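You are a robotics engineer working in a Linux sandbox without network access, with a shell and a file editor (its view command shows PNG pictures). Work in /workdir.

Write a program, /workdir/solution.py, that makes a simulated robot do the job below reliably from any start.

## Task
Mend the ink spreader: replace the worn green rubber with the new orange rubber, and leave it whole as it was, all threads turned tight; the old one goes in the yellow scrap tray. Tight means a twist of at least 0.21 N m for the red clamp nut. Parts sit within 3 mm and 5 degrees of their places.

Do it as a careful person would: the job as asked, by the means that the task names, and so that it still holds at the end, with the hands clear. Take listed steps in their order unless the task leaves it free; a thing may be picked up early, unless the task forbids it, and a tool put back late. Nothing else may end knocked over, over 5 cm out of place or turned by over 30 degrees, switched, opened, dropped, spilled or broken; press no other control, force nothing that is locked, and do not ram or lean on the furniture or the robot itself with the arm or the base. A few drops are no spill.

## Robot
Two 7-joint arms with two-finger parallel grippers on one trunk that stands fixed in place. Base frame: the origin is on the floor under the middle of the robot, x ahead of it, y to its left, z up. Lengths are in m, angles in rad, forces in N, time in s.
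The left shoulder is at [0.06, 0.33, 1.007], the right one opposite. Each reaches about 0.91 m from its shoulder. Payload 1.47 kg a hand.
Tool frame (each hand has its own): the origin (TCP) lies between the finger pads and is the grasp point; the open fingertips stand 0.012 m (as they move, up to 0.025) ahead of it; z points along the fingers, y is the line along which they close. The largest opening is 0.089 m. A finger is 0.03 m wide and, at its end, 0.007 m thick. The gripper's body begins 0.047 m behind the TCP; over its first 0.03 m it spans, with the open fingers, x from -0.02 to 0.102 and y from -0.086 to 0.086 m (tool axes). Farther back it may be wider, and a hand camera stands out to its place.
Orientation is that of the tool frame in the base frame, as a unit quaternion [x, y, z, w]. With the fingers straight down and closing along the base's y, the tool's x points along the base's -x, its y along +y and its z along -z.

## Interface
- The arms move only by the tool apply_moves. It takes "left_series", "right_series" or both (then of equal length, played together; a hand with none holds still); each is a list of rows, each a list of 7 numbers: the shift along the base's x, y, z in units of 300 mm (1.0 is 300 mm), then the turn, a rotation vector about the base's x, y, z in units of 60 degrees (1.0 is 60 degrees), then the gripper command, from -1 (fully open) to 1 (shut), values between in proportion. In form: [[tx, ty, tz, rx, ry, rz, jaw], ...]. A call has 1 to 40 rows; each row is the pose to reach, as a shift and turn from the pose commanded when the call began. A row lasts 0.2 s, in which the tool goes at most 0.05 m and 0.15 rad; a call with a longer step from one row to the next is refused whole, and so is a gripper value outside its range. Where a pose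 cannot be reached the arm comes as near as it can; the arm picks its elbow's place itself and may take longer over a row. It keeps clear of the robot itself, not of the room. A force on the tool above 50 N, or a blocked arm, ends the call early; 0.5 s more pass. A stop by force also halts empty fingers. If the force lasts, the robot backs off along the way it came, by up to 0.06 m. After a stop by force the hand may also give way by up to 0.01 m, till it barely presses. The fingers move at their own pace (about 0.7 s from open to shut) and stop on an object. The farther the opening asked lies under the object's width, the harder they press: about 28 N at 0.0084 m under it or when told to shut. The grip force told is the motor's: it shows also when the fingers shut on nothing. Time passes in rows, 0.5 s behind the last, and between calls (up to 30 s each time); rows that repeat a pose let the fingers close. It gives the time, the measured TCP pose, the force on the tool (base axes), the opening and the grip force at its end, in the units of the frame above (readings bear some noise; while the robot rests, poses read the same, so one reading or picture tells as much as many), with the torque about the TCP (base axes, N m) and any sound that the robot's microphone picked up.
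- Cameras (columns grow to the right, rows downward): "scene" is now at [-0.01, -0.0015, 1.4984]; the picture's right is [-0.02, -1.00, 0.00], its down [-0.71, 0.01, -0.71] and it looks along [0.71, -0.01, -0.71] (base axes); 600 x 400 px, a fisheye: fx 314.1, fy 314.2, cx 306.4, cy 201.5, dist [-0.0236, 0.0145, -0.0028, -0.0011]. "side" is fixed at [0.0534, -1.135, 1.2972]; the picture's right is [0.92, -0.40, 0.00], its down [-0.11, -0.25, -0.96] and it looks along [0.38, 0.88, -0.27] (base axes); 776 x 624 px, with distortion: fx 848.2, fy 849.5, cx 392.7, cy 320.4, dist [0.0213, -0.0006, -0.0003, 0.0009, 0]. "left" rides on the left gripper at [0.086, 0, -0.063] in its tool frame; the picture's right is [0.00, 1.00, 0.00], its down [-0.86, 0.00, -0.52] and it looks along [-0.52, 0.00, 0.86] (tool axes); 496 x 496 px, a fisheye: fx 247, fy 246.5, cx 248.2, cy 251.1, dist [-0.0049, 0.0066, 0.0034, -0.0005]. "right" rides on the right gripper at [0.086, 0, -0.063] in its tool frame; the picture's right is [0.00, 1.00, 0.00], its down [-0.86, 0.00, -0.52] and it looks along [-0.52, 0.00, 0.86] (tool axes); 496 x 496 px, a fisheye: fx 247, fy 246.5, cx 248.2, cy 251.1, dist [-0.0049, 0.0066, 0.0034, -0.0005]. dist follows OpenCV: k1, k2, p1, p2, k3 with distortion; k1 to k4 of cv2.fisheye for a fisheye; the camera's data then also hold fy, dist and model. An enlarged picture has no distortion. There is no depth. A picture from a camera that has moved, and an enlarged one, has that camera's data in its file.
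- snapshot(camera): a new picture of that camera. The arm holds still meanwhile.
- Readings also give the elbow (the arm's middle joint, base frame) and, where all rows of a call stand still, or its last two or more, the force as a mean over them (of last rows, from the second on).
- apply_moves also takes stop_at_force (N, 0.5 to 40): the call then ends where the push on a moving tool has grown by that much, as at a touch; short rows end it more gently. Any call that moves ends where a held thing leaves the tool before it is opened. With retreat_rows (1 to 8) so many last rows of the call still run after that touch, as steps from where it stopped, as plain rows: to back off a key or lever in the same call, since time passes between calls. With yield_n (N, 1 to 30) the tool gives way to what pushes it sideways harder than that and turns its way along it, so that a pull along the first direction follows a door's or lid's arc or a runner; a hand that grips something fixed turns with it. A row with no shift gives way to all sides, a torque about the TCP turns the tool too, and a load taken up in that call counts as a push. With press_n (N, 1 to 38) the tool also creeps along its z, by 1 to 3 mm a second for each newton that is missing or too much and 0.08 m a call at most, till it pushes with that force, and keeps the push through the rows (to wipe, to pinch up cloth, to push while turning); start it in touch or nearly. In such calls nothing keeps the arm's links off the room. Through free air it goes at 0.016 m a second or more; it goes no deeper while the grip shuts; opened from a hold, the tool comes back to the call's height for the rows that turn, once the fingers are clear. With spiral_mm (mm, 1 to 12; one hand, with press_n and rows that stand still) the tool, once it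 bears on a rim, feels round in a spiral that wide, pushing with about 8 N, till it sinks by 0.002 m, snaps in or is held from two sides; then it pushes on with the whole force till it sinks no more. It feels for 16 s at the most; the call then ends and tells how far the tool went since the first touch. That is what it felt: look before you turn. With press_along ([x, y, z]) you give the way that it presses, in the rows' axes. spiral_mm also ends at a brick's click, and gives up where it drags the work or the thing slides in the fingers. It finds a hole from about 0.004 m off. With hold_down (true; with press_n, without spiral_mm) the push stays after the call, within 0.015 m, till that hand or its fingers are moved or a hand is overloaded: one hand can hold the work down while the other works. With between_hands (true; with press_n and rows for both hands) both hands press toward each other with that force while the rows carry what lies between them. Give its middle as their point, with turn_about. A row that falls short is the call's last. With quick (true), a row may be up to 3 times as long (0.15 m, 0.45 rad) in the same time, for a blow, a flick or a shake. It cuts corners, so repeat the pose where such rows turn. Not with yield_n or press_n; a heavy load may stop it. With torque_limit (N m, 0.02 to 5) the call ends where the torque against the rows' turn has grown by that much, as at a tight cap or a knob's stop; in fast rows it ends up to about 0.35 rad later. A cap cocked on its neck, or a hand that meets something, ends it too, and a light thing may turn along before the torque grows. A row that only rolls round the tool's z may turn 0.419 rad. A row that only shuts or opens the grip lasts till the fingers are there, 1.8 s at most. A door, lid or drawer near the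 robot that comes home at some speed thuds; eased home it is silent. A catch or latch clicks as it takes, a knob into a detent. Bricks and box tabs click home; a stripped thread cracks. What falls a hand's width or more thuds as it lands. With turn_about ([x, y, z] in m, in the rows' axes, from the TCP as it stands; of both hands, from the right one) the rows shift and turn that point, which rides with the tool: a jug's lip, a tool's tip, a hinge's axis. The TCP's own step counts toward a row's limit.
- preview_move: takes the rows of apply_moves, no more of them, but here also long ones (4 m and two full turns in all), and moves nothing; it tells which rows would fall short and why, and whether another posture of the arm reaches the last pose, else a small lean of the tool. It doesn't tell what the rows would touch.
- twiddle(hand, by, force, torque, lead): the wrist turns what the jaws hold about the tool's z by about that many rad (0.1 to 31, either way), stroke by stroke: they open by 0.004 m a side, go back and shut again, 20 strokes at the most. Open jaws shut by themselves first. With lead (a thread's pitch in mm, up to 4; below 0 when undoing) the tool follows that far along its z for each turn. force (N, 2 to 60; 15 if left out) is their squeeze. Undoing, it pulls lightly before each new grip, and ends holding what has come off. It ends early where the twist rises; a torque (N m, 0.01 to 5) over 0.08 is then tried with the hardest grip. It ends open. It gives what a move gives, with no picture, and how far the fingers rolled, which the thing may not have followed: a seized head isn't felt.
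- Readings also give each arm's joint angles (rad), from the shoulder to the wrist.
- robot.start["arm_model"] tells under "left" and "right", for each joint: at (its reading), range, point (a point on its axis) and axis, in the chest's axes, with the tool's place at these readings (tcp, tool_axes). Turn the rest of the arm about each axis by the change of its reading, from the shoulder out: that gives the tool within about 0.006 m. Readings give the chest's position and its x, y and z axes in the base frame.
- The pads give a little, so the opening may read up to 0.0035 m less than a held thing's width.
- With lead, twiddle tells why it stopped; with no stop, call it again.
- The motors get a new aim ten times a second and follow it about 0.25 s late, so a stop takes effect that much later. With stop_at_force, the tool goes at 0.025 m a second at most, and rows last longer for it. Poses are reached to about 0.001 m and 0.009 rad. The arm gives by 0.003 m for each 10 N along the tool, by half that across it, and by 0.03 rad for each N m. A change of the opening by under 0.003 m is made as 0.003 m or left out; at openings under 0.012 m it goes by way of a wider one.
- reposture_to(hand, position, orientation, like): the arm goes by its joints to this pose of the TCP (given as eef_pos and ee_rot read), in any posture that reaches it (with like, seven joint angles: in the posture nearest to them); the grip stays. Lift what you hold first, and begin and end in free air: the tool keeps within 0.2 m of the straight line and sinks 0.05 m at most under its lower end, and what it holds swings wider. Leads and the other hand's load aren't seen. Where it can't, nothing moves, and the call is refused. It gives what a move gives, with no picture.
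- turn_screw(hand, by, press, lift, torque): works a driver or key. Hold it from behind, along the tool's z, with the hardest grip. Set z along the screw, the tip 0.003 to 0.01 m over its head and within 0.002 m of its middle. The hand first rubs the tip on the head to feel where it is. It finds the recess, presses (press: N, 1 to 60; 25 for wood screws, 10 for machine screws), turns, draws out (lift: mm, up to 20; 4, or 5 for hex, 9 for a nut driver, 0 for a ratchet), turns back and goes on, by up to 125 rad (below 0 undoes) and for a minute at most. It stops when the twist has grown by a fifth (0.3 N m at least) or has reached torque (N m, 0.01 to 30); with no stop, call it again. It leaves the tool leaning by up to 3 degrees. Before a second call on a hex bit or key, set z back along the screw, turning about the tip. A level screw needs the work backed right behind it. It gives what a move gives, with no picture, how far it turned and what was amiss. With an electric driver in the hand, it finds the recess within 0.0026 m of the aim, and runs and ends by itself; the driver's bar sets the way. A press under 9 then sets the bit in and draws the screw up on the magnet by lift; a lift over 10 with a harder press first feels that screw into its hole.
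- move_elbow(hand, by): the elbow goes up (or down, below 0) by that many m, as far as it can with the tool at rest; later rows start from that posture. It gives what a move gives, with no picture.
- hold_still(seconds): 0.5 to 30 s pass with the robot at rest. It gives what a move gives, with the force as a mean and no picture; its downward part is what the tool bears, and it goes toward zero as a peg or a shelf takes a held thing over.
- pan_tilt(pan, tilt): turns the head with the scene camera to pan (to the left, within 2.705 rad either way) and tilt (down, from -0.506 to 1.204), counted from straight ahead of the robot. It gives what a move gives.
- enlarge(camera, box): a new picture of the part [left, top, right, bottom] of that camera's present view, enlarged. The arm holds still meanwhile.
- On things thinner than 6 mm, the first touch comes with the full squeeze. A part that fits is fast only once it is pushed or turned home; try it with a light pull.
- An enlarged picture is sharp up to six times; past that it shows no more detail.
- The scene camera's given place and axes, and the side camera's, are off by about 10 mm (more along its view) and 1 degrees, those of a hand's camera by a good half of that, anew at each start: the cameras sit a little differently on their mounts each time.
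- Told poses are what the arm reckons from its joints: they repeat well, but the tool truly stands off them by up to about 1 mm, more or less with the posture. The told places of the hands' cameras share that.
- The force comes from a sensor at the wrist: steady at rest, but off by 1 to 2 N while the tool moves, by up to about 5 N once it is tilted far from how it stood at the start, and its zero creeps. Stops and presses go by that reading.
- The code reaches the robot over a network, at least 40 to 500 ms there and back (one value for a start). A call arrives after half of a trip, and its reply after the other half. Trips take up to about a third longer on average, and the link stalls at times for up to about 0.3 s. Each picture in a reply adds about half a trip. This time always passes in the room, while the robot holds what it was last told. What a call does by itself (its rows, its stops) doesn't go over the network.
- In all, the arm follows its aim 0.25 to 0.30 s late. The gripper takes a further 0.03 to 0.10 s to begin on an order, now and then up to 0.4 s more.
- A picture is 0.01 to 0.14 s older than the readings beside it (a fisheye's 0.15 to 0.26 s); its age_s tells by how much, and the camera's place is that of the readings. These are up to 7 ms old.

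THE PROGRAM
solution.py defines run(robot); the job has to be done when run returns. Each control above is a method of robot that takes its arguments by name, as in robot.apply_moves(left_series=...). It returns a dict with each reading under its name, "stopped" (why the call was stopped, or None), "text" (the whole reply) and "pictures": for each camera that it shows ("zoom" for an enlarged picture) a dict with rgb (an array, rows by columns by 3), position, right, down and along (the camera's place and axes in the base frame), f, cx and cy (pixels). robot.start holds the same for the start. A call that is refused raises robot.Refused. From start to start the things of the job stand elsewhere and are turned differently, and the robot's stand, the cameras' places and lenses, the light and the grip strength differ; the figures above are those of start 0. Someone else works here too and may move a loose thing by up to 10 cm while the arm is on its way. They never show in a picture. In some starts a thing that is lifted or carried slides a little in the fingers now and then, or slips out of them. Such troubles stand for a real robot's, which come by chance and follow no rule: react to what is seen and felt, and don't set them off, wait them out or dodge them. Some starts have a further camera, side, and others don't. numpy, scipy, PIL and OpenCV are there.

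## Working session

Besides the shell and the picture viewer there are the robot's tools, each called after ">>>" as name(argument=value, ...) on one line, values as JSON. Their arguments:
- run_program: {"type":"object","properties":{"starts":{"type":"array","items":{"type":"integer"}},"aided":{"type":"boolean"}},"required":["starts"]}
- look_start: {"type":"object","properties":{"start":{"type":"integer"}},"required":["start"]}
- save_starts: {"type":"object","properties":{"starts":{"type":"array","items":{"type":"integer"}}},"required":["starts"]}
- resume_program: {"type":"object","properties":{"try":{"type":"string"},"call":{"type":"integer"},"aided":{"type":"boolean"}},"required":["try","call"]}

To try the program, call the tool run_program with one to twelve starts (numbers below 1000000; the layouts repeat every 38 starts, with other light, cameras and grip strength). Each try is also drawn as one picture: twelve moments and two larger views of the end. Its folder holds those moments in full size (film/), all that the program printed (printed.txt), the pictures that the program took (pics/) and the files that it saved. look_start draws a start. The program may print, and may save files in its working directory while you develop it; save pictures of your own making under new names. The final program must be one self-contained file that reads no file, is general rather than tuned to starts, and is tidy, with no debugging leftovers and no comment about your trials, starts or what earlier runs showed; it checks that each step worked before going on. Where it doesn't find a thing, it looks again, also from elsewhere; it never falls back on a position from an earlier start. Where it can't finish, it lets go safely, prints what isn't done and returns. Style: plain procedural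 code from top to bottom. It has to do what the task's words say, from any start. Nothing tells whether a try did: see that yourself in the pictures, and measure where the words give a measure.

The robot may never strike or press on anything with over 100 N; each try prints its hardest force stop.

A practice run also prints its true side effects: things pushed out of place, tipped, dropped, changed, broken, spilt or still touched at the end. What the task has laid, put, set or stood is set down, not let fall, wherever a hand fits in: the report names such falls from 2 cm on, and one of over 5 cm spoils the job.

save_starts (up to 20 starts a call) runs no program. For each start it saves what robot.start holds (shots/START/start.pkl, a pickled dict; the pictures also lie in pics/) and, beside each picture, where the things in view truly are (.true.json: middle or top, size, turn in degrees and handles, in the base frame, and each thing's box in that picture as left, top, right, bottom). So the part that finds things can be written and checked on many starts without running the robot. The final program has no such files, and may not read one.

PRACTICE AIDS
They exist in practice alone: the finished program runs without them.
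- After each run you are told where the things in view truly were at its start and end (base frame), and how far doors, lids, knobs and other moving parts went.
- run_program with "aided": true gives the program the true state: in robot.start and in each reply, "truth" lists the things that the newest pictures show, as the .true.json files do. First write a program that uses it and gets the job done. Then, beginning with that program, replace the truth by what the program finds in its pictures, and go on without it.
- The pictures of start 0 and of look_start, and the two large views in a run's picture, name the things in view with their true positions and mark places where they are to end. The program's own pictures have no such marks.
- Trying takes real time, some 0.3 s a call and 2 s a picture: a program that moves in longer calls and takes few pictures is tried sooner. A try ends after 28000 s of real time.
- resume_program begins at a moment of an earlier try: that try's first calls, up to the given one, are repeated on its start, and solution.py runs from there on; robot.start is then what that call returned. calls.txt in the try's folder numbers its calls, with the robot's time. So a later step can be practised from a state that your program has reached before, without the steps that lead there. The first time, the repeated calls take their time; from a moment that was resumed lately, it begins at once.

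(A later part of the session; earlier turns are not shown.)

```bash
cd /workdir && cat src/a_edges.py src/b_prep.py
```

```text
# ---------------------------------------------------------------- outlines

def edge_map(view, grid, blur, faint):
    """The colour edges on a level grid, as complex numbers: strength (0 to 1) and twice the normal's angle."""
    shade = cv2.GaussianBlur(np.log(colours(view, grid) + 25), (0, 0), blur)
    slope = np.gradient(shade, axis=0) + 1j * np.gradient(shade, axis=1)
    return (slope ** 2).sum(-1) / ((abs(slope) ** 2).sum(-1) + faint ** 2)


def mean_over(image, offsets, cell, weights=1.0):
    """For each cell of a grid, the weighted mean of the image at the given offsets (m) from it."""
    steps = np.round(offsets[:, :2] / cell).astype(int)
    half = abs(steps).max()
    kernel = np.zeros((2 * half + 1, 2 * half + 1), np.float32)
    np.add.at(kernel, (steps[:, 0] + half, steps[:, 1] + half), weights / len(steps))
    return cv2.filter2D(image.astype(np.float32), -1, kernel, borderType=cv2.BORDER_CONSTANT)


def outline_score(edges, offsets, normals, cell):
    """For each cell of an edge map, how well an outline placed there runs along edges."""
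    return (mean_over(edges.real, offsets, cell, np.cos(2 * normals))
            + mean_over(edges.imag, offsets, cell, np.sin(2 * normals)))


def strip_outline(strip):
    """Points round a strip's upper face and its holes: left, back, the normal's angle from the back, side."""
    lengthwise = np.linspace(-0.106, 0.106, 72)
    across = np.linspace(strip['front'] + 0.003, strip['back'] - 0.003, 36)
    circle = np.linspace(0, 2 * np.pi, 24, endpoint=False)
    sides = [(lengthwise, strip['front'], np.pi), (lengthwise, strip['back'], 0.0),
             (HALF_LENGTH, across, np.pi / 2), (-HALF_LENGTH, across, -np.pi / 2)]
    sides += [(end * STUD - HOLE_RADIUS * np.sin(circle), -HOLE_RADIUS * np.cos(circle), circle) for end in (1, -1)]
    return np.concatenate([np.stack(np.broadcast_arrays(*side, k)) for k, side in enumerate(sides)], axis=1)


def on_strip(lie, left=0.0, back=0.0):
    """A point of a strip's upper face."""
    return spot(lie, left, back, lie[3] + lie[4] * np.asarray(left))


def in_picture(view, points):
    pixels = project(view, points)
    size = np.array(view['rgb'].shape[1::-1])
    return ((pixels > 3) & (pixels < size - 4)).all(-1) & (colours(view, points[None])[0].max(-1) > 8)


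def fit_strip(view, strip, lie, leeway, wide=False):
    """Pull a strip's outline onto the edges seen; leeway (m) is how far its height may be off.

    With wide, the edges are first looked for farther from the outline.
    Returns the better lie, and for each edge and hole the share found (nan if out of view).
    """
    left, back, normal, side = strip_outline(strip)
    start = np.r_[lie, 0.0]
    guess = start.copy()
    for reach in (0.012, 0.008) * wide + (0.005, 0.0035, 0.0025, 0.0015, 0.0015):
        points = on_strip(guess, left, back)
        normals = spot([0, 0, guess[2]], np.sin(normal), np.cos(normal))
        offsets = np.linspace(-reach, reach, 41)
        shade = np.sqrt(colours(view, points[:, None] + normals[:, None] * offsets[:, None]))
        slope = np.linalg.norm(np.gradient(shade, offsets, axis=1), axis=-1)
        slope = cv2.GaussianBlur(slope, (0, 0), 0.006 / reach, sigmaY=0.01)
        strong = np.maximum(slope.max(1, keepdims=True) * strip['faintest'], 120)
        crest = (slope[:, 1:-1] >= np.maximum(slope[:, :-2], slope[:, 2:])) & (slope[:, 1:-1] > strong)
        peak = crest.argmax(1) + 1      # the first strong edge on the way out from the face
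        seen = in_picture(view, points)
        found = seen & crest.any(1)
        edge = project(view, points + normals * offsets[peak][:, None])
        tangent = project(view, points + np.cross(normals, UP) * 0.001) - project(view, points)
        outward = tangent[:, ::-1] * [1, -1] / np.linalg.norm(tangent, axis=1, keepdims=True)

        def misfit(guess):
            """The last unknown is how many pixels a bright part spreads in the picture."""
            pixels = project(view, on_strip(guess, left, back))
            errors = (((pixels - edge) * outward).sum(1) + guess[5]) * found
            return np.r_[errors, (guess - start)[3:] / [leeway, leeway * 10, 0.3]]

        fit = least_squares(misfit, guess, x_scale=[0.001] * 5 + [1], loss='soft_l1', f_scale=0.3)
        guess = fit.x
    good = found & (abs(fit.fun[:-3]) < 1.0)
    return guess[:5], np.array([good[side == k].mean() if seen[side == k].mean() > 0.4 else np.nan for k in range(6)])


def fit_any_height(view, strip, rough):
    """Fit a strip level at its rough height, or else where a clearly other height or slope fits better."""
    level, shares = fit_strip(view, strip, rough, 0.0002)
    free, free_shares = fit_strip(view, strip, rough, 0.01, wide=True)
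    differs = abs(free[3] - rough[3]) > 0.0025 or abs(free[4]) > 0.02
    return (free, free_shares) if differs and np.nansum(free_shares[:4]) > np.nansum(shares[:4]) else (level, shares)


def find_strip(view, strip, z, centre, half, yaws, handle=False):
    """Search a square for a strip with its upper face at about that height: (rough lie, score).

    With handle, only a strip counts that lies on the holder.
    """
    cell = 0.0015
    grid = plane_grid(centre, z, half + 0.125, cell)
    edges = edge_map(view, grid, 1.0, 0.04)
    face = colour_match(colours(view, grid), strip['colour']) - 0.5 * abs(edges)
    wood = colour_match(colours(view, at_height(grid, HANDLE_TOP)), 'wood')
    left, back, normal, _ = strip_outline(strip)
    inner = np.mgrid[-0.106:0.106:54j, strip['front'] + 0.004:strip['back'] - 0.004:5j].reshape(2, -1)
    grip_left, grip_back = np.mgrid[-0.07:0.07:47j, 0.022:0.042:7j].reshape(2, -1)
    beyond = abs(grid - at_height(centre, z)).max(-1) > half
    best, best_score = None, -1.0
    for yaw in yaws:
        turned = [0, 0, yaw]
        scores = [outline_score(edges, spot(turned, left, back), normal + yaw, cell),
                  mean_over(face, spot(turned, *inner), cell)]
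        if handle:
            scores.append(mean_over(wood, spot(turned, grip_left, grip_back), cell,
                                    np.where(abs(grip_left) < 0.046, 1.5, -1.5)))
        score = np.mean(scores, axis=0) - beyond
        peak = np.unravel_index(score.argmax(), score.shape)
        if score[peak] > best_score:
            best, best_score = np.array([*grid[peak][:2], yaw, z, 0.0]), float(score[peak])
    return best, best_score


def stud_tip(view, guess, reach):
    """The middle of a stud's tip, from its flat end, its chamfer and its flanks: (point, score)."""
    cell = 0.0001
    guess = at_height(guess, STUD_TOP)
    away = np.arctan2(*(guess - view['place'])[1::-1])
    circle = np.linspace(-np.pi, np.pi, 72, endpoint=False)
    depths = np.linspace(CHAMFER, 0.009, 12)
    parts = [(circle, STUD_RADIUS - CHAMFER, 0.0), (circle[abs(abs(circle) - np.pi / 2) < 0.5], STUD_RADIUS, CHAMFER),
             (np.pi / 2, STUD_RADIUS, depths), (-np.pi / 2, STUD_RADIUS, depths)]
    angle, radius, depth = np.concatenate([np.stack(np.broadcast_arrays(*part)) for part in parts], axis=1)
    rays = spot([*guess[:2], away], radius * np.sin(angle), radius * np.cos(angle), STUD_TOP - depth) - view['place']
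    offsets = view['place'] + rays * (STUD_TOP - view['place'][2]) / rays[:, 2:] - guess
    grid = plane_grid(guess, STUD_TOP, reach + 0.016, cell)
    score = outline_score(edge_map(view, grid, 1.5, 0.03), offsets, angle + away, cell)
    score[np.linalg.norm(grid - guess, axis=-1) > reach] = -1
    peak = np.unravel_index(score.argmax(), score.shape)
    return grid[peak], float(score[peak])


def nut_face(view, guess, reach):
    """The middle of a nut's upper face, from its rim and its hole: (point, score)."""
    cell = 0.0001
    circle = np.linspace(0, 2 * np.pi, 72, endpoint=False)
    grid = plane_grid(guess, guess[2], reach + 0.018, cell)
    score = 0
    for radius, blur in ((0.00435, 2), (0.0157, 3)):
        ring = spot([0, 0, 0], radius * np.sin(circle), radius * np.cos(circle))
        score = score + outline_score(edge_map(view, grid, blur, 0.02), ring, circle, cell) / 2
    score[np.linalg.norm(grid - guess, axis=-1) > reach] = -1
    peak = np.unravel_index(score.argmax(), score.shape)
    return grid[peak], float(score[peak])


# ---------------------------------------------------------------- taking hold and letting go

def need_in_reach(hand, point, width, what):
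    """A thing too far off to be gripped is drawn nearer by the leaning fingers, and must then be found anew."""
    beyond = gap(point, hand['shoulder']) - reach_limit(tool_height(hand, point[2], width) + 0.03)
    if beyond > 0.002:
        outward = [*point[:2], np.arctan2(*(point - hand['shoulder'])[1::-1])]
        travel(hand, at_height(point, BENCH + 0.095), outward[2] + hand['side'] * np.pi, 0.014)
        move(hand, pitch=0.55, pause=2)
        if move(hand, spot(outward, 0, 0.7 * width + 0.018, BENCH + 0.08), step=0.01, guard=5):
            lift_to(hand, point[2] + 0.031, step=0.005, guard=4)
            move(hand, spot(outward, 0, width / 2 - beyond - 0.012, hand['pos'][2]), step=0.005, guard=8)
        raise Failed('%s lay out of reach' % what)


def take_hold(hand, point, yaw, width, what):
    """Come down round a thing of that width and shut the fingers, their tips ending at a point."""
    need_in_reach(hand, point, width, what)
    low = tool_height(hand, point[2], width)
    travel(hand, at_height(point, low + 0.03), yaw, width + 0.014)
    hand['unloaded'] = rest(hand)[0]
    for _ in range(2):
        if hand['pos'][2] > low + 0.002:
            lift_to(hand, low, step=0.005, guard=4)
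    if hand['pos'][2] > low + 0.002:
        raise Failed('something is in the way of the fingers at %s' % what)
    set_jaws(hand, 0.0)
    if not holds(hand, width):
        raise Failed('%s was not gripped' % what)


def take_as_load(hand, name, width):
    hand['load'] = {'name': name, 'width': width, 'home': hand['pos'], 'yaw': hand['yaw']}


def pull(hand):
    """How hard what the hand holds pulls it down."""
    return hand['unloaded'] - rest(hand)[0]


def lower_to_touch(hand, expected):
    """Lower the load until it rests on something. Returns how far above the expected TCP height."""
    for _ in range(4):
        start = hand['pos'][2]
        lift_to(hand, tool_height(hand, BENCH - 0.002, hand['load']['width']), step=0.003, guard=3.5)
        if abs(hand['pos'][2] - expected) < 0.002 or hand['pos'][2] > start - 0.002:
            break
    note('touch', hand['pos'][2] - expected)
    return hand['pos'][2] - expected


def release(hand):
    """Open the fingers a little and rise."""
    hand['load'] = None
    set_jaws(hand, min(float(reading(hand, 'width')) + 0.016, FULL_OPEN))
    move(hand, in_reach(hand, at_height(hand['pos'], max(hand['pos'][2], BENCH + 0.09))))


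def let_go(hand, job):
    """After a trouble: put back what the hand still carries, or note where it was lost, and rise."""
    take_present_pose(hand)
    load = hand['load']
    try:
        if load and holds(hand, load['width']):
            if gap(hand['pos'], load['home']) > 0.002:
                lift_to(hand, max(hand['pos'][2], tool_height(hand, CARRY + 0.003, load['width'])), step=0.004)
                move(hand, at_height(load['home'], hand['pos'][2]), load['yaw'], step=0.03, pause=2)
            lower_to_touch(hand, load['home'][2])
    except Failed:
        take_present_pose(hand)
    if load:
        job[load['name']][:2] += (hand['pos'] - load['home'])[:2]
    if hand['pos'][2] < BENCH + 0.088 or load:
        release(hand)


# ---------------------------------------------------------------- getting ready

def survey(hand, find, what):
    """Look over the hand's side of the bench from one place after another until find sees its thing."""
    side = hand['side']
    for x, y, z, yaw in ((0.54, 0.18, 0.25, 0.15), (0.60, 0.10, 0.22, 0.5), (0.46, 0.28, 0.30, 0.15),
                         (0.62, 0.26, 0.22, 1.2), (0.52, 0.02, 0.28, 0.6), (0.56, 0.20, 0.25, 3.1)):
        travel(hand, np.array([x, y * side, BENCH + z]), yaw * side, FULL_OPEN)
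        found = find(look(hand))
        if found is not None:
            return found
    raise Failed('%s is not to be seen' % what)


def see_spreader(view):
    return find_whole_spreader(view, [0.58, 0.0], 0.32)


def see_tray(view):
    pose, score = find_patch(view, 'yellow', (0.28, 0.13), TRAY_RIM - 0.005, [0.58, -0.28], 0.36)
    note('tray', pose, score)
    return pose if score > 0.42 else None


def see_stock(view):
    lie, score = find_strip(view, NEW, STOCK_TOP, [0.58, 0.28, 0.0], 0.22, np.radians(np.arange(-90, 90, 2.5)))
    note('stock', lie, score)
    return lie if score > 0.4 else None


def see_holder(view, top, centre, half):
    """The holder's pose, from its handle and the strip that lies uppermost on it; None if not seen."""
    strip, z = top
    rough, score = find_strip(view, strip, z, centre, half, np.radians(np.arange(-90, 90, 2.0)), handle=True)
    lie, shares = fit_strip(view, strip, rough, 0.0002)
    note('holder', rough[:3], score, lie[:3], shares)
    if score < 0.55:
        return None
    return lie[:3] if np.nansum(shares[:4]) > 2.1 else rough[:3]


def locate_holder(hand, job):
    """Send the other hand aside, hover over the holder and measure its pose afresh.

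    While something lies across it and hides it, the pose last measured stands.
    """
    stand_by(hand['other'])
    for _ in range(4):
        guess = job['holder']
        travel(hand, spot(guess, hand['side'] * 0.04, 0, BENCH + 0.125), facing(hand, guess), 0.065)
        seen = see_holder(look(hand), job['top'], guess, 0.13)
        if seen is None:
            try:
                job['holder'] = survey(hand, lambda view: see_holder(view, job['top'], guess, 0.2), 'the holder')
            except Failed:
                break
        else:
            job['holder'] = seen
            if gap(seen, guess) < 0.015 and abs(seen[2] - guess[2]) < 0.15:
                break
    return job['holder']


def find_spreader(hand, job):
    stand_by(hand['other'])
    job['holder'] = survey(hand, see_spreader, 'the spreader')


def calibrate(hand, job):
    """Work out how the hand's camera sits from views of the two nuts, and its colour cast from the handle."""
    stand_by(hand['other'])
    side, spreader, sightings = hand['side'], job['holder'], []
    for yaw, z in ((3.0, 0.15), (1.0, 0.15), (1.3, 0.085), (3.0, 0.085), (4.7, 0.085), (4.9, 0.15)):
        travel(hand, spot(spreader, 0.05 * side, -0.005, BENCH + z), yaw * side, FULL_OPEN)
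        view = look(hand)
        for nut in find_nuts(view, NUT_TOP, spreader, 0.12):
            for end in (-1, 1):
                if gap(nut, spot(spreader, end * STUD)) < 0.035:
                    sightings.append((view['told'], end, project(view, nut)))

    def misfit(guess):
        errors = [guess[:7] / ([0.02] * 3 + [0.035] * 3 + [0.01])]
        for told, end, pixel in sightings:
            view, nut = mounted(told, guess[:7]), spot(guess[7:], end * STUD, 0, NUT_TOP)
            errors.append((project(view, nut) - pixel) / view['f'] * np.linalg.norm(nut - view['place']) * 1000)
        return np.concatenate(errors)

    fit = least_squares(misfit, np.r_[np.zeros(7), spreader], x_scale=0.001, loss='soft_l1', f_scale=0.3)
    note('calib', len(sightings), fit.x * 1000, np.abs(fit.fun[7:]).max(initial=0), np.std(fit.fun[7:]))
    if len(sightings) < 7 or np.percentile(abs(fit.fun[7:]), 85) > 0.7:
        find_spreader(hand, job)
        raise Failed('the views of the %s camera do not agree' % hand['name'])
    hand['mount'], job['holder'] = fit.x[:7], fit.x[7:]
    wood = np.median([handle_colours(mounted(told, hand['mount']), job['holder']) for told, _, _ in sightings], (0, 1, 2))
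    hand['gains'] = np.clip(WOOD * wood[1] / wood, 0.8, 1.25)
    note('gains', hand['gains'])


def feel_height(hand, job):
    """Touch the clamp bar with the shut fingers, to know this arm's height error."""
    holder = locate_holder(hand, job)
    travel(hand, spot(holder, hand['side'] * 0.032, 0, BAR_TOP + 0.045), facing(hand, holder), 0.0)
    expected = tool_height(hand, BAR_TOP, 0.0)
    touched = not lift_to(hand, expected - 0.006, step=0.003, guard=2.5)
    rise = reading(hand, 'eef_pos')[2] - expected
    note('rise', rise)
    if not touched or abs(rise) > 0.004:
        raise Failed('the clamp bar is not felt at its height')
    hand['rise'] += rise
    lift_to(hand, BENCH + 0.095)


def nearer_hand(hands, pose):
    return min(hands, key=lambda hand: gap(spot(pose, hand['side'] * 0.06), hand['shoulder']))


def overreach(hands, pose):
    """How far beyond the hands' easy reach the work lies with the holder at a pose."""
    return max(gap(spot(pose, hand['side'] * GRIP, PARK_BACK), hand['shoulder']) for hand in hands) - 0.684


def slide_spreader(hand, job, goal):
    """Take the assembled spreader by its end and slide it over the bench to a pose."""
    holder = locate_holder(hand, job)
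    grip = (hand['side'] * 0.099, (OLD['front'] + OLD['back']) / 2)
    take_hold(hand, spot(holder, *grip, BENCH + 0.004), facing(hand, holder), OLD['back'] - OLD['front'], 'the spreader')
    if move(hand, spot(goal, *grip, hand['pos'][2]), facing(hand, goal), step=0.005, guard=12):
        job['holder'] = goal
    release(hand)
    if gap(locate_holder(hand, job), goal) > 0.01:
        raise Failed('the spreader did not slide to its place')


def draw_near(hand, job):
    """Slide the spreader towards the robot if one of the hands could not work at it where it lies."""
    hands, goal = (hand, hand['other']), locate_holder(hand, job).copy()
    job.setdefault('home', goal.copy())
    if overreach(hands, goal) > 0 or abs(goal[2]) > 0.75:
        goal[2] = 0.0
        while overreach(hands, goal) > -0.004 and goal[0] > 0.45:
            goal[0] -= 0.002
        slide_spreader(hand, job, goal)
```

```bash
cd /workdir && cat src/c_strips.py
```

```text
# ---------------------------------------------------------------- bar and rubbers

def see_strip(view, strip, guess, half):
    """A strip's lie, looked for first where it should be and then all round; None if not seen."""
    near = guess[2] + np.radians(np.arange(-8, 9, 2))
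    anyhow = np.radians(np.arange(-90, 90 if strip is BAR else 270, 2.5))
    searches = [(guess[3], 0.025, near), (guess[3], half, anyhow)]
    searches += [(BENCH + height + strip['thick'], half, anyhow) for height in (0.0, 0.015, 0.03)]
    for z, span, yaws in searches:
        rough, score = find_strip(view, strip, z, guess, span, yaws)
        lie, shares = fit_any_height(view, strip, rough)
        note('see', strip['name'], score, lie, shares)
        if (score > 0.55 and np.nanmin(shares[:4], initial=1) > 0.45 and np.nansum(shares[:4]) > 2.1
                and np.nansum(shares[4:]) > 0.5):
            return lie
    return None


def locate_strip(hand, job, strip):
    """Hover over a strip and measure its lie."""
    name = strip['name']
    for _ in range(5):
        guess = job[name]
        travel(hand, spot(guess, hand['side'] * 0.04, 0, guess[3] + 0.105), facing(hand, guess), 0.065)
        lie = see_strip(look(hand), strip, guess, 0.15)
        job[name] = survey(hand, lambda view: see_strip(view, strip, guess, 0.3), name) if lie is None else lie
        if lie is not None and gap(lie, guess) < 0.015 and abs(wrap(lie[2] - guess[2])) < 0.15:
            return lie.copy()
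    raise Failed('%s cannot be measured' % name)


def tool_frame(hand):
    return reading(hand, 'eef_pos'), Rotation.from_quat(reading(hand, 'ee_rot'))


def remember_grip(hand, lie):
    """Keep where the holes of the held strip are in the tool's frame."""
    place, turn = tool_frame(hand)
    hand['load']['holes'] = turn.inv().apply(on_strip(lie, np.array([-STUD, STUD])) - place)


def held_lie(hand):
    place, turn = tool_frame(hand)
    right, left = place + turn.apply(hand['load']['holes'])
    return np.r_[pose_between(right, left), (right[2] + left[2]) / 2, (left[2] - right[2]) / (2 * STUD)]


def tool_pose_for(hand, pose, underside):
    """The tool's position, yaw and pitch that put the held strip level at a pose and a height."""
    right, left = hand['load']['holes']
    pitch = np.arctan((left - right)[2] / (left - right)[0])
    line = orientation(0.0, pitch).apply(left - right)
    yaw = facing(hand, pose)
    yaw += wrap(pose[2] + np.pi / 2 - np.arctan2(line[1], line[0]) - yaw)
    middle = spot(pose, 0, 0, underside + hand['load']['strip']['thick'])
    return middle - orientation(yaw, pitch).apply((right + left) / 2), yaw, pitch


def grip_shift(hand):
    """How the held strip is seen to lie against what is remembered: left, back, yaw, height at the grip, slope."""
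    strip, lie = hand['load']['strip'], held_lie(hand)
    squash = (strip['back'] - strip['front'] - reading(hand, 'width')) / 2
    squeezed = dict(strip, front=strip['front'] + squash, back=strip['back'] - squash)
    seen, shares = fit_strip(look(hand), squeezed, lie, 0.01)
    shift = seen - lie
    shift[:2] = Rotation.from_euler('z', -lie[2]).apply([*shift[:2], 0])[1::-1]
    shift[3] += shift[4] * hand['side'] * GRIP
    note('grip', shift * 1000, shares)
    if not min(shares[:2]) > 0.3 or np.nansum(shares[2:]) < 0.7:
        raise Failed('%s does not sit in the fingers as it should' % strip['name'])
    return shift


def check_grip(hand):
    """Look at the held strip and take in how it has slid. Lengthwise and in height only clear slides count."""
    shift = grip_shift(hand) - hand['load']['bias']
    shift *= abs(shift) > [0.002, 0.0, 0.0, 0.002, 0.012]
    lie = held_lie(hand)
    remember_grip(hand, np.r_[spot(lie, *shift[:2])[:2], lie[2] + shift[2],
                              lie[3] + shift[3] - shift[4] * hand['side'] * GRIP, lie[4] + shift[4]])


def take_strip(hand, job, strip):
    """Find a strip, grip it near the hand's end of it and lift it to carrying height."""
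    lie = locate_strip(hand, job, strip)
    width = strip['back'] - strip['front']
    grip = on_strip(lie, hand['side'] * GRIP, (strip['front'] + strip['back']) / 2)
    take_hold(hand, grip + UP * (0.0012 - strip['thick']), facing(hand, lie), width, strip['name'])
    take_as_load(hand, strip['name'], width)
    hand['load']['strip'] = strip
    remember_grip(hand, lie)
    most = np.array([0.0013, 0.0, 0.0, 0.001, 0.006])
    hand['load']['bias'] = np.clip(grip_shift(hand), -most, most)
    lowest = lie[3] - strip['thick'] - abs(lie[4]) * HALF_LENGTH
    start = hand['pos'][2]
    for height in (0.007, max(CARRY - lowest, 0.01)):
        lift_to(hand, start + height, step=0.004)
        if pull(hand) > 3.2:
            raise Failed('%s sticks' % strip['name'])
    check_grip(hand)
    carry_strip(hand, lie)


def carry_strip(hand, pose):
    """Carry the held strip level to above a pose."""
    pos, yaw, pitch = tool_pose_for(hand, pose, CARRY)
    if not move(hand, pos, yaw, pitch, step=0.03, pause=2):
        raise Failed('the %s hand cannot get to its place' % hand['name'])


def set_strip_down(hand, job, pose, floor):
    """Carry the held strip to a pose and set it down on the surface at that height."""
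    name = hand['load']['name']
    carry_strip(hand, pose)
    check_grip(hand)
    carry_strip(hand, pose)
    above = lower_to_touch(hand, tool_pose_for(hand, pose, floor)[0][2])
    job[name] = held_lie(hand)
    release(hand)
    if abs(above) > 0.004:
        raise Failed('%s came to rest on something else' % name)


def see_stud(hand, view, guess):
    """A stud's tip, from an enlarged picture of where it should be."""
    corner = np.round(project(view, at_height(guess, STUD_TOP - 0.002))) - 45
    corner = np.clip(corner, 0, np.array(view['rgb'].shape[1::-1]) - 90)
    tip, score = stud_tip(look(hand, [int(v) for v in (*corner, *(corner + 90))]), guess, 0.005)
    note('stud', (tip - at_height(guess, STUD_TOP)) * 1000, score)
    if score < 0.33:
        raise Failed('a stud is not to be seen')
    return tip


def locate_studs(hand, holder):
    """With a strip in the hand, go alongside the holder and measure both studs. Returns its pose."""
    side, strip = hand['side'], hand['load']['strip']
    aside = 0.05 if gap(spot(holder, 0, 0.05), hand['shoulder']) < reach_limit(CARRY + 0.03) else -0.05
    tips = {}
    for end, along in ((side, 0.0), (-side, -0.05)):
        carry_strip(hand, [*spot(holder, side * along, aside - (strip['front'] + strip['back']) / 2)[:2], holder[2]])
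        tips[end] = see_stud(hand, look(hand), spot(holder, end * STUD))
    note('studs apart', gap(tips[1], tips[-1]))
    if abs(gap(tips[1], tips[-1]) - 2 * STUD) > 0.0015:
        raise Failed('the studs cannot be measured')
    return pose_between(tips[-1], tips[1])


def slips_over_studs(hand):
    """From just above the studs, lower the held strip a little way: whether both holes take them."""
    free_force, free_torque = rest(hand)
    for depth, most in ((0.004, 4.5), (0.002, 3.0), (0.002, 1.8)):
        lift_to(hand, hand['pos'][2] - depth, step=0.002)
        force, torque = rest(hand)
        note('push', force - free_force, np.linalg.norm(torque - free_torque))
        if force - free_force > most or np.linalg.norm(torque - free_torque) > 0.25:
            return False
    return True


def work_down(hand):
    """Press the gripped strip lightly down the studs and let go, swaying it so that it cannot hang on them."""
    sway = [spot([0, 0, hand['yaw']], 0.002 * np.sin(phase), 0.0012 * np.sin(phase / 3))
            for phase in np.arange(1, 37) * np.pi / 3]
    play(hand, [row(shift, np.zeros(3), 0.0) for shift in sway], press_n=3)
    take_present_pose(hand)
    release(hand)


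def lay_on_studs(hand, job):
    """Put the held strip over the studs and down on what lies uppermost on the holder."""
    name = hand['load']['name']
    for left, back in AIMS:
        job['holder'] = locate_studs(hand, job['holder'])
        aim = [*spot(job['holder'], left, back)[:2], job['holder'][2]]
        carry_strip(hand, aim)
        check_grip(hand)
        settle(hand, *tool_pose_for(hand, aim, STUD_TOP + 0.002))
        if slips_over_studs(hand):
            note('seat at', tool_pose_for(hand, aim, job['top'][1])[0][2])
            job[name], hand['load'] = held_lie(hand), None
            work_down(hand)
            return
        lift_to(hand, tool_pose_for(hand, aim, CARRY)[0][2], step=0.004)
    raise Failed('%s does not go over the studs' % name)


def is_seated(hand, job, strip):
    """Whether a strip lies flat in its place on the holder. One that hangs on the studs is worked down."""
    holder, z = job['holder'], job['top'][1] + strip['thick']
    for last in (False, False, True):
        travel(hand, spot(holder, hand['side'] * 0.04, 0, z + 0.105), facing(hand, holder), 0.065)
        view = look(hand)
        rough, score = find_strip(view, strip, z, holder, 0.02, holder[2] + np.radians(np.arange(-4, 5, 2)))
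        lie, shares = fit_any_height(view, strip, rough)
        note('laid', (lie - np.r_[holder, z, 0]) * 1000, score, shares)
        if score < 0.55 or gap(lie, holder) > 0.008 or abs(lie[2] - holder[2]) > 0.04:
            return False
        if (shares[[0, 2, 3]].min() > 0.4 and gap(lie, holder) < 0.005 and abs(lie[3] - z) < 0.0025
                and abs(lie[4]) < 0.02):
            return True
        if not last:
            grip = spot(holder, hand['side'] * GRIP, (strip['front'] + strip['back']) / 2, job['top'][1] + 0.004)
            take_hold(hand, grip, facing(hand, holder), strip['back'] - strip['front'], strip['name'])
            move(hand, pitch=-0.03)
            work_down(hand)
    return False


def take_bar_off(hand, job):
    """Lift the clamp bar off the studs and lay it on the handle."""
    if BAR['name'] not in job:
        job[BAR['name']] = np.r_[locate_holder(hand, job), BAR_TOP, 0.0]
    take_strip(hand, job, BAR)
    job['top'] = (OLD, RUBBER_TOP)
    set_strip_down(hand, job, [*spot(job['holder'], 0, PARK_BACK)[:2], job['holder'][2]], HANDLE_TOP)


def locate_tray(hand, job):
    """Hover over the scrap tray and measure its pose."""
    for _ in range(5):
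        guess = job['tray'] if 'tray' in job else survey(hand, see_tray, 'the scrap tray')
        travel(hand, spot(guess, hand['side'] * 0.04, 0, BENCH + 0.19), facing(hand, guess), 0.065)
        tray = see_tray(look(hand))
        job['tray'] = survey(hand, see_tray, 'the scrap tray') if tray is None else tray
        if tray is not None and gap(tray, guess) < 0.03:
            return tray
    raise Failed('the scrap tray cannot be measured')


def lies_in_tray(hand, job):
    """Look whether the worn rubber lies on the tray's floor, all of it inside the rim."""
    lie, tray = locate_strip(hand, job, OLD), locate_tray(hand, job)
    corners = spot(lie, np.array([-HALF_LENGTH, HALF_LENGTH]), np.array([[OLD['front']], [OLD['back']]]))
    within = Rotation.from_euler('z', -tray[2]).apply(corners.reshape(4, 3) - at_height(tray, 0))
    note('in tray', abs(within).max(0), lie)
    return (abs(within) < [0.065, 0.14, 1]).all() and lie[3] < TRAY_RIM - 0.005


def scrap_old_rubber(hand, job):
    """Lift the worn rubber off the studs and lay it in the tray."""
    job.setdefault(OLD['name'], np.r_[job['holder'], RUBBER_TOP, 0.0])
    tray = locate_tray(hand, job)
    if gap(job[OLD['name']], tray) < 0.1 and lies_in_tray(hand, job):
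        return
    take_strip(hand, job, OLD)
    job['top'] = (PLATE, PLATE_TOP)
    yaw = tray[2] + np.pi * round((job[OLD['name']][2] - tray[2]) / np.pi)
    set_strip_down(hand, job, [*spot([*tray[:2], yaw], 0, 0.009)[:2], yaw], TRAY_FLOOR)
    if not lies_in_tray(hand, job):
        raise Failed('the worn rubber does not lie in the tray')


def put_strip_on(hand, job, strip):
    """Fetch a strip and lay it over the studs."""
    name = strip['name']
    if name not in job:
        stand_by(hand['other'])
        job[name] = survey(hand, see_stock, name)
    if gap(job[name], job['holder']) > 0.04:
        locate_holder(hand, job)
    if gap(job[name], job['holder']) > 0.01 or not is_seated(hand, job, strip):
        take_strip(hand, job, strip)
        lay_on_studs(hand, job)
        if not is_seated(hand, job, strip):
            raise Failed('%s does not lie in its place' % name)
    job['top'] = (strip, job['top'][1] + strip['thick'])
```

```bash
cd /workdir && cat src/d_nuts.py src/e_main.py
```

```text
# ---------------------------------------------------------------- nuts

def roll(hand, angle, advance=0.0, pace=0.41, **options):
    """Turn the tool about its own axis, rising by advance for each rad. Returns how far it turned."""
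    count = max(1, int(np.ceil(abs(angle) / pace)))
    rows = [row(UP * advance * angle * k / count, UP * angle * k / count, hand['width']) for k in range(1, count + 1)]
    start, wrist = hand['yaw'], reading(hand, 'joint angles')[6]
    if play(hand, rows, **options):
        hand['yaw'] += hand['side'] * (reading(hand, 'joint angles')[6] - wrist)
        take_present_pose(hand)
    else:
        hand['pos'] = hand['pos'] + UP * advance * angle
        hand['yaw'] += angle
        hand['rot'] = orientation(hand['yaw'])
    return hand['yaw'] - start


def grip_again(hand, yaw):
    """Let go of the nut, turn the wrist to a yaw and grip again. Returns the torque read while open."""
    set_jaws(hand, NUT_WIDTH + 0.011)
    roll(hand, yaw - hand['yaw'])
    torque = reading(hand, 'torque')[2]
    set_jaws(hand, 0.0)
    if not holds(hand, NUT_WIDTH):
        raise Failed('%s is not between the fingers' % hand['nut'])
    return torque


def long_stroke(hand, sense):
    """Turn the free-running nut through the wrist's whole range: up with sense 1, down with -1."""
    grip_again(hand, hand['yaw'] - hand['side'] * reading(hand, 'joint angles')[6] - sense * STROKE / 2)
    return roll(hand, sense * STROKE, LEAD) * LEAD


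def nut_place(hand, job):
    """Where the middle of the upper face of the hand's nut should be."""
    if hand['undone'] is None:
        return job[hand['nut']]
    return spot(job['holder'], hand['side'] * STUD, 0, NUT_TOP + hand['undone'])


def see_nut(view, guess, half, other):
    """The nut nearest to a guess, leaving out the other one; None if not seen."""
    for z in (guess[2], BENCH + NUT_THICK, NUT_TOP):
        sight = view['place'] + (other - view['place']) * (z - view['place'][2]) / (other[2] - view['place'][2])
        nuts = [nut for nut in find_nuts(view, z, guess, half) if gap(nut, sight) > 0.02]
        if nuts:
            return min(nuts, key=lambda nut: gap(nut, guess))
    return None


def locate_nut(hand, job, yaw):
    """Measure the middle of the upper face of the hand's nut, from straight above and then aslant."""
    guess, other = nut_place(hand, job), nut_place(hand['other'], job)
    for _ in range(5):
        rays = []
        for behind in (0.06, 0.0):
            travel(hand, spot([*guess[:2], yaw], 0, behind, max(guess[2] + 0.06, BENCH + 0.075)), yaw, NUT_WIDTH + 0.014)
            view = look(hand)
            nut = see_nut(view, guess, 0.13, other)
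            if nut is None or gap(nut, guess) > (0.008 if behind else 0.03):
                break
            rays.append((view['place'], (nut - view['place']) / np.linalg.norm(nut - view['place'])))
        else:
            sideways = [np.eye(3) - np.outer(ray, ray) for _, ray in rays]
            nut = np.linalg.solve(sum(sideways), sum(s @ place for s, (place, _) in zip(sideways, rays)))
            note('nut', (nut - guess) * 1000)
            return nut
        if hand['undone'] is not None:
            raise Failed('%s is not seen on its stud' % hand['nut'])
        guess = survey(hand, lambda view: see_nut(view, guess, 0.25, other), hand['nut']) if nut is None else nut
    raise Failed('%s cannot be measured' % hand['nut'])


def grip_nut(hand, nut, yaw):
    take_hold(hand, nut + UP * (NUT_GRIP - NUT_THICK), yaw, NUT_WIDTH, hand['nut'])


def nut_height(hand, underside):
    """The TCP height that puts the held nut's underside at a height."""
    return tool_height(hand, underside + NUT_GRIP, NUT_WIDTH)


def comes_free(hand):
    """Pull lightly at the gripped nut: whether it lifts. If it does not, the hand goes back."""
    z = hand['pos'][2]
    lift_to(hand, z + 0.004, step=0.002)
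    force = pull(hand)
    note('pull', force)
    if force > 1.3:
        lift_to(hand, z, step=0.002)
    return force <= 1.3


def lift_nut(hand):
    take_as_load(hand, hand['nut'], NUT_WIDTH)
    lift_to(hand, max(nut_height(hand, CARRY), hand['pos'][2]), step=0.005)


def pick_up_nut(hand, job):
    """Find the hand's loose nut and lift it. If it proves to be on the thread, it stays there."""
    yaw = facing(hand, job['holder'])
    nut = locate_nut(hand, job, yaw)
    if abs(nut[2] - BENCH - NUT_THICK) < 0.003:
        nut[2] = BENCH + NUT_THICK
    job[hand['nut']] = nut
    need_in_reach(hand, nut + UP * (NUT_GRIP - NUT_THICK), NUT_WIDTH, hand['nut'])
    for turn in (0.0, 1.57, 0.79, 2.36):
        try:
            grip_nut(hand, nut, yaw + hand['side'] * turn)
            break
        except Failed:
            release(hand)
    else:
        raise Failed('%s cannot be gripped' % hand['nut'])
    if gap(nut, spot(job['holder'], hand['side'] * STUD)) < 0.005 and not comes_free(hand):
        hand['undone'] = nut[2] - NUT_TOP
    else:
        lift_nut(hand)


def hold_nut(hand, job, arrive, grip):
    """Grip the hand's nut on its stud, coming in at one yaw and shutting at another (from the holder's)."""
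    nut = locate_nut(hand, job, job['holder'][2] + hand['side'] * arrive)
    grip_nut(hand, at_height(nut, NUT_TOP + hand['undone']), job['holder'][2] + hand['side'] * grip)


def loosen_nuts(left, job):
    """Give each nut its first turn while the other hand keeps the spreader from turning along."""
    right = left['other']
    locate_holder(right, job)
    hold_nut(right, job, OUTER, OUTER)
    hold_nut(left, job, INNER, INNER)
    for hand in (left, right):
        hand['undone'] += roll(hand, OUTER - INNER, LEAD, pace=0.15) * LEAD
        note('loosened', reading(hand, 'torque'))
    release(right)
    stand_by(right)
    release(left)


def take_nut_off(hand, job):
    """Undo the hand's nut until it lifts off, and set it down beside the handle."""
    holder = locate_holder(hand, job)
    if hand['undone'] is None:
        pick_up_nut(hand, job)
    else:
        hold_nut(hand, job, np.pi / 2, np.pi / 2)
    while hand['undone'] is not None:
        if hand['undone'] > THREAD + 0.005:
            raise Failed('%s does not come off' % hand['nut'])
        hand['undone'] += long_stroke(hand, 1)
        if hand['undone'] > THREAD and comes_free(hand):
            job[hand['nut']], hand['undone'] = nut_place(hand, job), None
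            lift_nut(hand)
    park = spot(holder, hand['side'] * PARK_LEFT, PARK_BACK, BENCH + NUT_THICK)
    roll(hand, facing(hand, holder) - hand['yaw'])
    travel(hand, at_height(park, hand['pos'][2]), hand['yaw'])
    above = lower_to_touch(hand, nut_height(hand, BENCH))
    job[hand['nut']] = park
    release(hand)
    if above > 0.006:
        raise Failed('%s came to rest on something else' % hand['nut'])


def set_nut_on(hand, job):
    """Bring the held nut to its stud and lower it over the tip, onto the start of the thread."""
    side, holder = hand['side'], job['holder']
    yaw = facing(hand, holder)
    for outward, back in AIMS:
        travel(hand, spot(holder, side * (STUD + 0.035), 0, nut_height(hand, CARRY)), yaw)
        view = look(hand)
        tip = see_stud(hand, view, spot(holder, side * STUD))
        tool = reading(hand, 'eef_pos')
        middle, score = nut_face(view, at_height(tool, tool[2] - nut_height(hand, -NUT_THICK)), 0.005)
        note('nut in hand', (middle - tool) * 1000, score)
        if score < 0.4 or gap(middle, tool) > 0.003:
            raise Failed('%s does not sit in the middle of the fingers' % hand['nut'])
        aim = tip - (middle - tool) + spot([0, 0, holder[2]], side * outward, back)
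        travel(hand, at_height(aim, hand['pos'][2]), yaw)
        settle(hand, at_height(aim, nut_height(hand, STUD_TOP + 0.002)), yaw)
        seat = nut_height(hand, BAR_TOP + THREAD)
        for _ in range(2):
            if hand['pos'][2] > seat + 0.0015:
                lift_to(hand, seat - 0.003, step=0.002, guard=3)
        note('nut on', reading(hand, 'eef_pos')[2] - seat, reading(hand, 'wrist_force'))
        if hand['pos'][2] < seat + 0.002:
            job[hand['nut']], hand['load'] = at_height(tip, NUT_TOP + THREAD), None
            return
        if hand['pos'][2] > nut_height(hand, STUD_TOP + 0.0015):
            raise Failed('%s has slid down in the fingers' % hand['nut'])
        lift_to(hand, nut_height(hand, CARRY), step=0.004)
    raise Failed('%s does not go over its stud' % hand['nut'])


def put_nut_on(hand, job):
    """Start the hand's nut on its thread and run it down to about a turn short of its seat."""
    locate_holder(hand, job)
    if hand['undone'] is None:
        pick_up_nut(hand, job)
    if hand['load']:
        set_nut_on(hand, job)
        undone = THREAD + long_stroke(hand, -1) + long_stroke(hand, -1)
        if comes_free(hand):
            lift_to(hand, hand['pos'][2] - 0.004, step=0.002, guard=3)
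            raise Failed('the thread has not taken %s' % hand['nut'])
        hand['undone'] = undone
        while hand['undone'] > STROKE * LEAD + 0.0008:
            hand['undone'] += long_stroke(hand, -1)
    release(hand)


def tighten(hand, job):
    """Turn the gripped nut on until it resists with the twist asked for.

    Near its seat the hand goes in small steps, and the twist is the mean reading of the last three.
    """
    end, start = sorted(job['holder'][2] + hand['side'] * np.array([INNER, OUTER]))
    twists = []
    while hand['undone'] > -0.002:
        unloaded, readings = grip_again(hand, start), [0.0, 0.0]
        while hand['yaw'] > end + 0.05:
            angle = min(max(hand['undone'] / LEAD - 0.6, 0.1), hand['yaw'] - end)
            hand['undone'] += roll(hand, -angle, LEAD, pace=0.15) * LEAD
            readings.append(reading(hand, 'torque')[2] - unloaded)
            twists.append(np.mean(readings[-3:]))
            note('twist', readings[-1], hand['undone'] / LEAD)
            if twists[-1] >= TIGHT or max(twists[:-8], default=0) >= TIGHT_ENOUGH:
                print('%s resists with %.2f N m.' % (hand['nut'].capitalize(), max(twists)))
                return
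    raise Failed('%s does not get tight' % hand['nut'])


def tighten_nuts(left, job):
    """Tighten each nut while the other hand holds the spreader by the other, then try the first again."""
    right = left['other']
    locate_holder(right, job)
    hold_nut(right, job, OUTER, OUTER)
    hold_nut(left, job, INNER, OUTER)
    for hand in (left, right, left):
        tighten(hand, job)
        grip_again(hand, job['holder'][2] + hand['side'] * OUTER)
    release(left)
    stand_by(left)
    release(right)
    for hand in (right, left):
        holder = locate_holder(hand, job)
        hand['undone'] = max(locate_nut(hand, job, facing(hand, holder))[2] - NUT_TOP, 0.0)
        if hand['undone'] > 0.003:
            raise Failed('%s is not down on the bar' % hand['nut'])


# ---------------------------------------------------------------- the job

def slide_back(hand, job):
    holder = locate_holder(hand, job)
    if gap(holder, job['home']) > 0.012 or abs(holder[2] - job['home'][2]) > 0.12:
        slide_spreader(hand, job, job['home'])


def check_whole(hand, job):
    """See that both nuts sit on the bar, with the new rubber showing in front of it."""
    holder = locate_holder(hand, job)
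    view = look(hand)
    by_nuts = find_whole_spreader(view, holder, 0.12)
    lip = spot(holder, np.linspace(-0.08, 0.08, 40)[:, None], np.linspace(-0.029, -0.02, 5), RUBBER_TOP)
    note('whole', by_nuts, holder, colour_match(colours(view, lip), 'orange').mean())
    if by_nuts is None or gap(by_nuts, holder) > 0.004 or colour_match(colours(view, lip), 'orange').mean() < 0.5:
        raise Failed('the spreader does not look whole')


def attempt(step, hand, job, *more):
    """Do a step; after a trouble let go, look again and start it anew. Returns whether it got done."""
    for again in range(8):
        try:
            if again:
                stand_by(hand)
            step(hand, job, *more)
            return True
        except (Failed, hand['robot'].Refused) as trouble:
            print('Trouble: %s.' % trouble)
            let_go(hand, job)
            let_go(hand['other'], job)
    return False


def run(robot):
    left, right = new_hand(robot, 'left'), new_hand(robot, 'right')
    left['other'], right['other'] = right, left
    job = {'top': (BAR, BAR_TOP)}
    if not any(attempt(find_spreader, hand, job) for hand in (right, left)):
        print('Nothing is done: the spreader was not found.')
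        return
    near = nearer_hand((left, right), job['holder'])
    steps = [('calibrate the first camera', calibrate, near),
             ('bring the spreader within reach', draw_near, near),
             ('feel its height with the first hand', feel_height, near),
             ('calibrate the second camera', calibrate, near['other']),
             ('feel its height with the second hand', feel_height, near['other']),
             ('loosen the nuts', loosen_nuts, left),
             ('take the left nut off', take_nut_off, left),
             ('take the right nut off', take_nut_off, right),
             ('take the clamp bar off', take_bar_off, right),
             ('put the worn rubber in the scrap tray', scrap_old_rubber, right),
             ('put the new rubber on', put_strip_on, left, NEW),
             ('put the clamp bar on', put_strip_on, left, BAR),
             ('put the left nut on', put_nut_on, left),
             ('put the right nut on', put_nut_on, right),
             ('tighten the nuts', tighten_nuts, left),
             ('slide the spreader back', slide_back, near),
             ('see that the spreader is whole', check_whole, near)]
    for done, (what, step, hand, *more) in enumerate(steps):
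        note('STEP', what, _N[0], save_state(done, left, right, job))
        if not attempt(step, hand, job, *more):
            print('Not done: %s.' % '; '.join(later[0] for later in steps[done:]))
            break
    else:
        print('The spreader is mended.')
    for hand in (left, right):
        attempt(lambda hand, job: stand_by(hand), hand, job)
```

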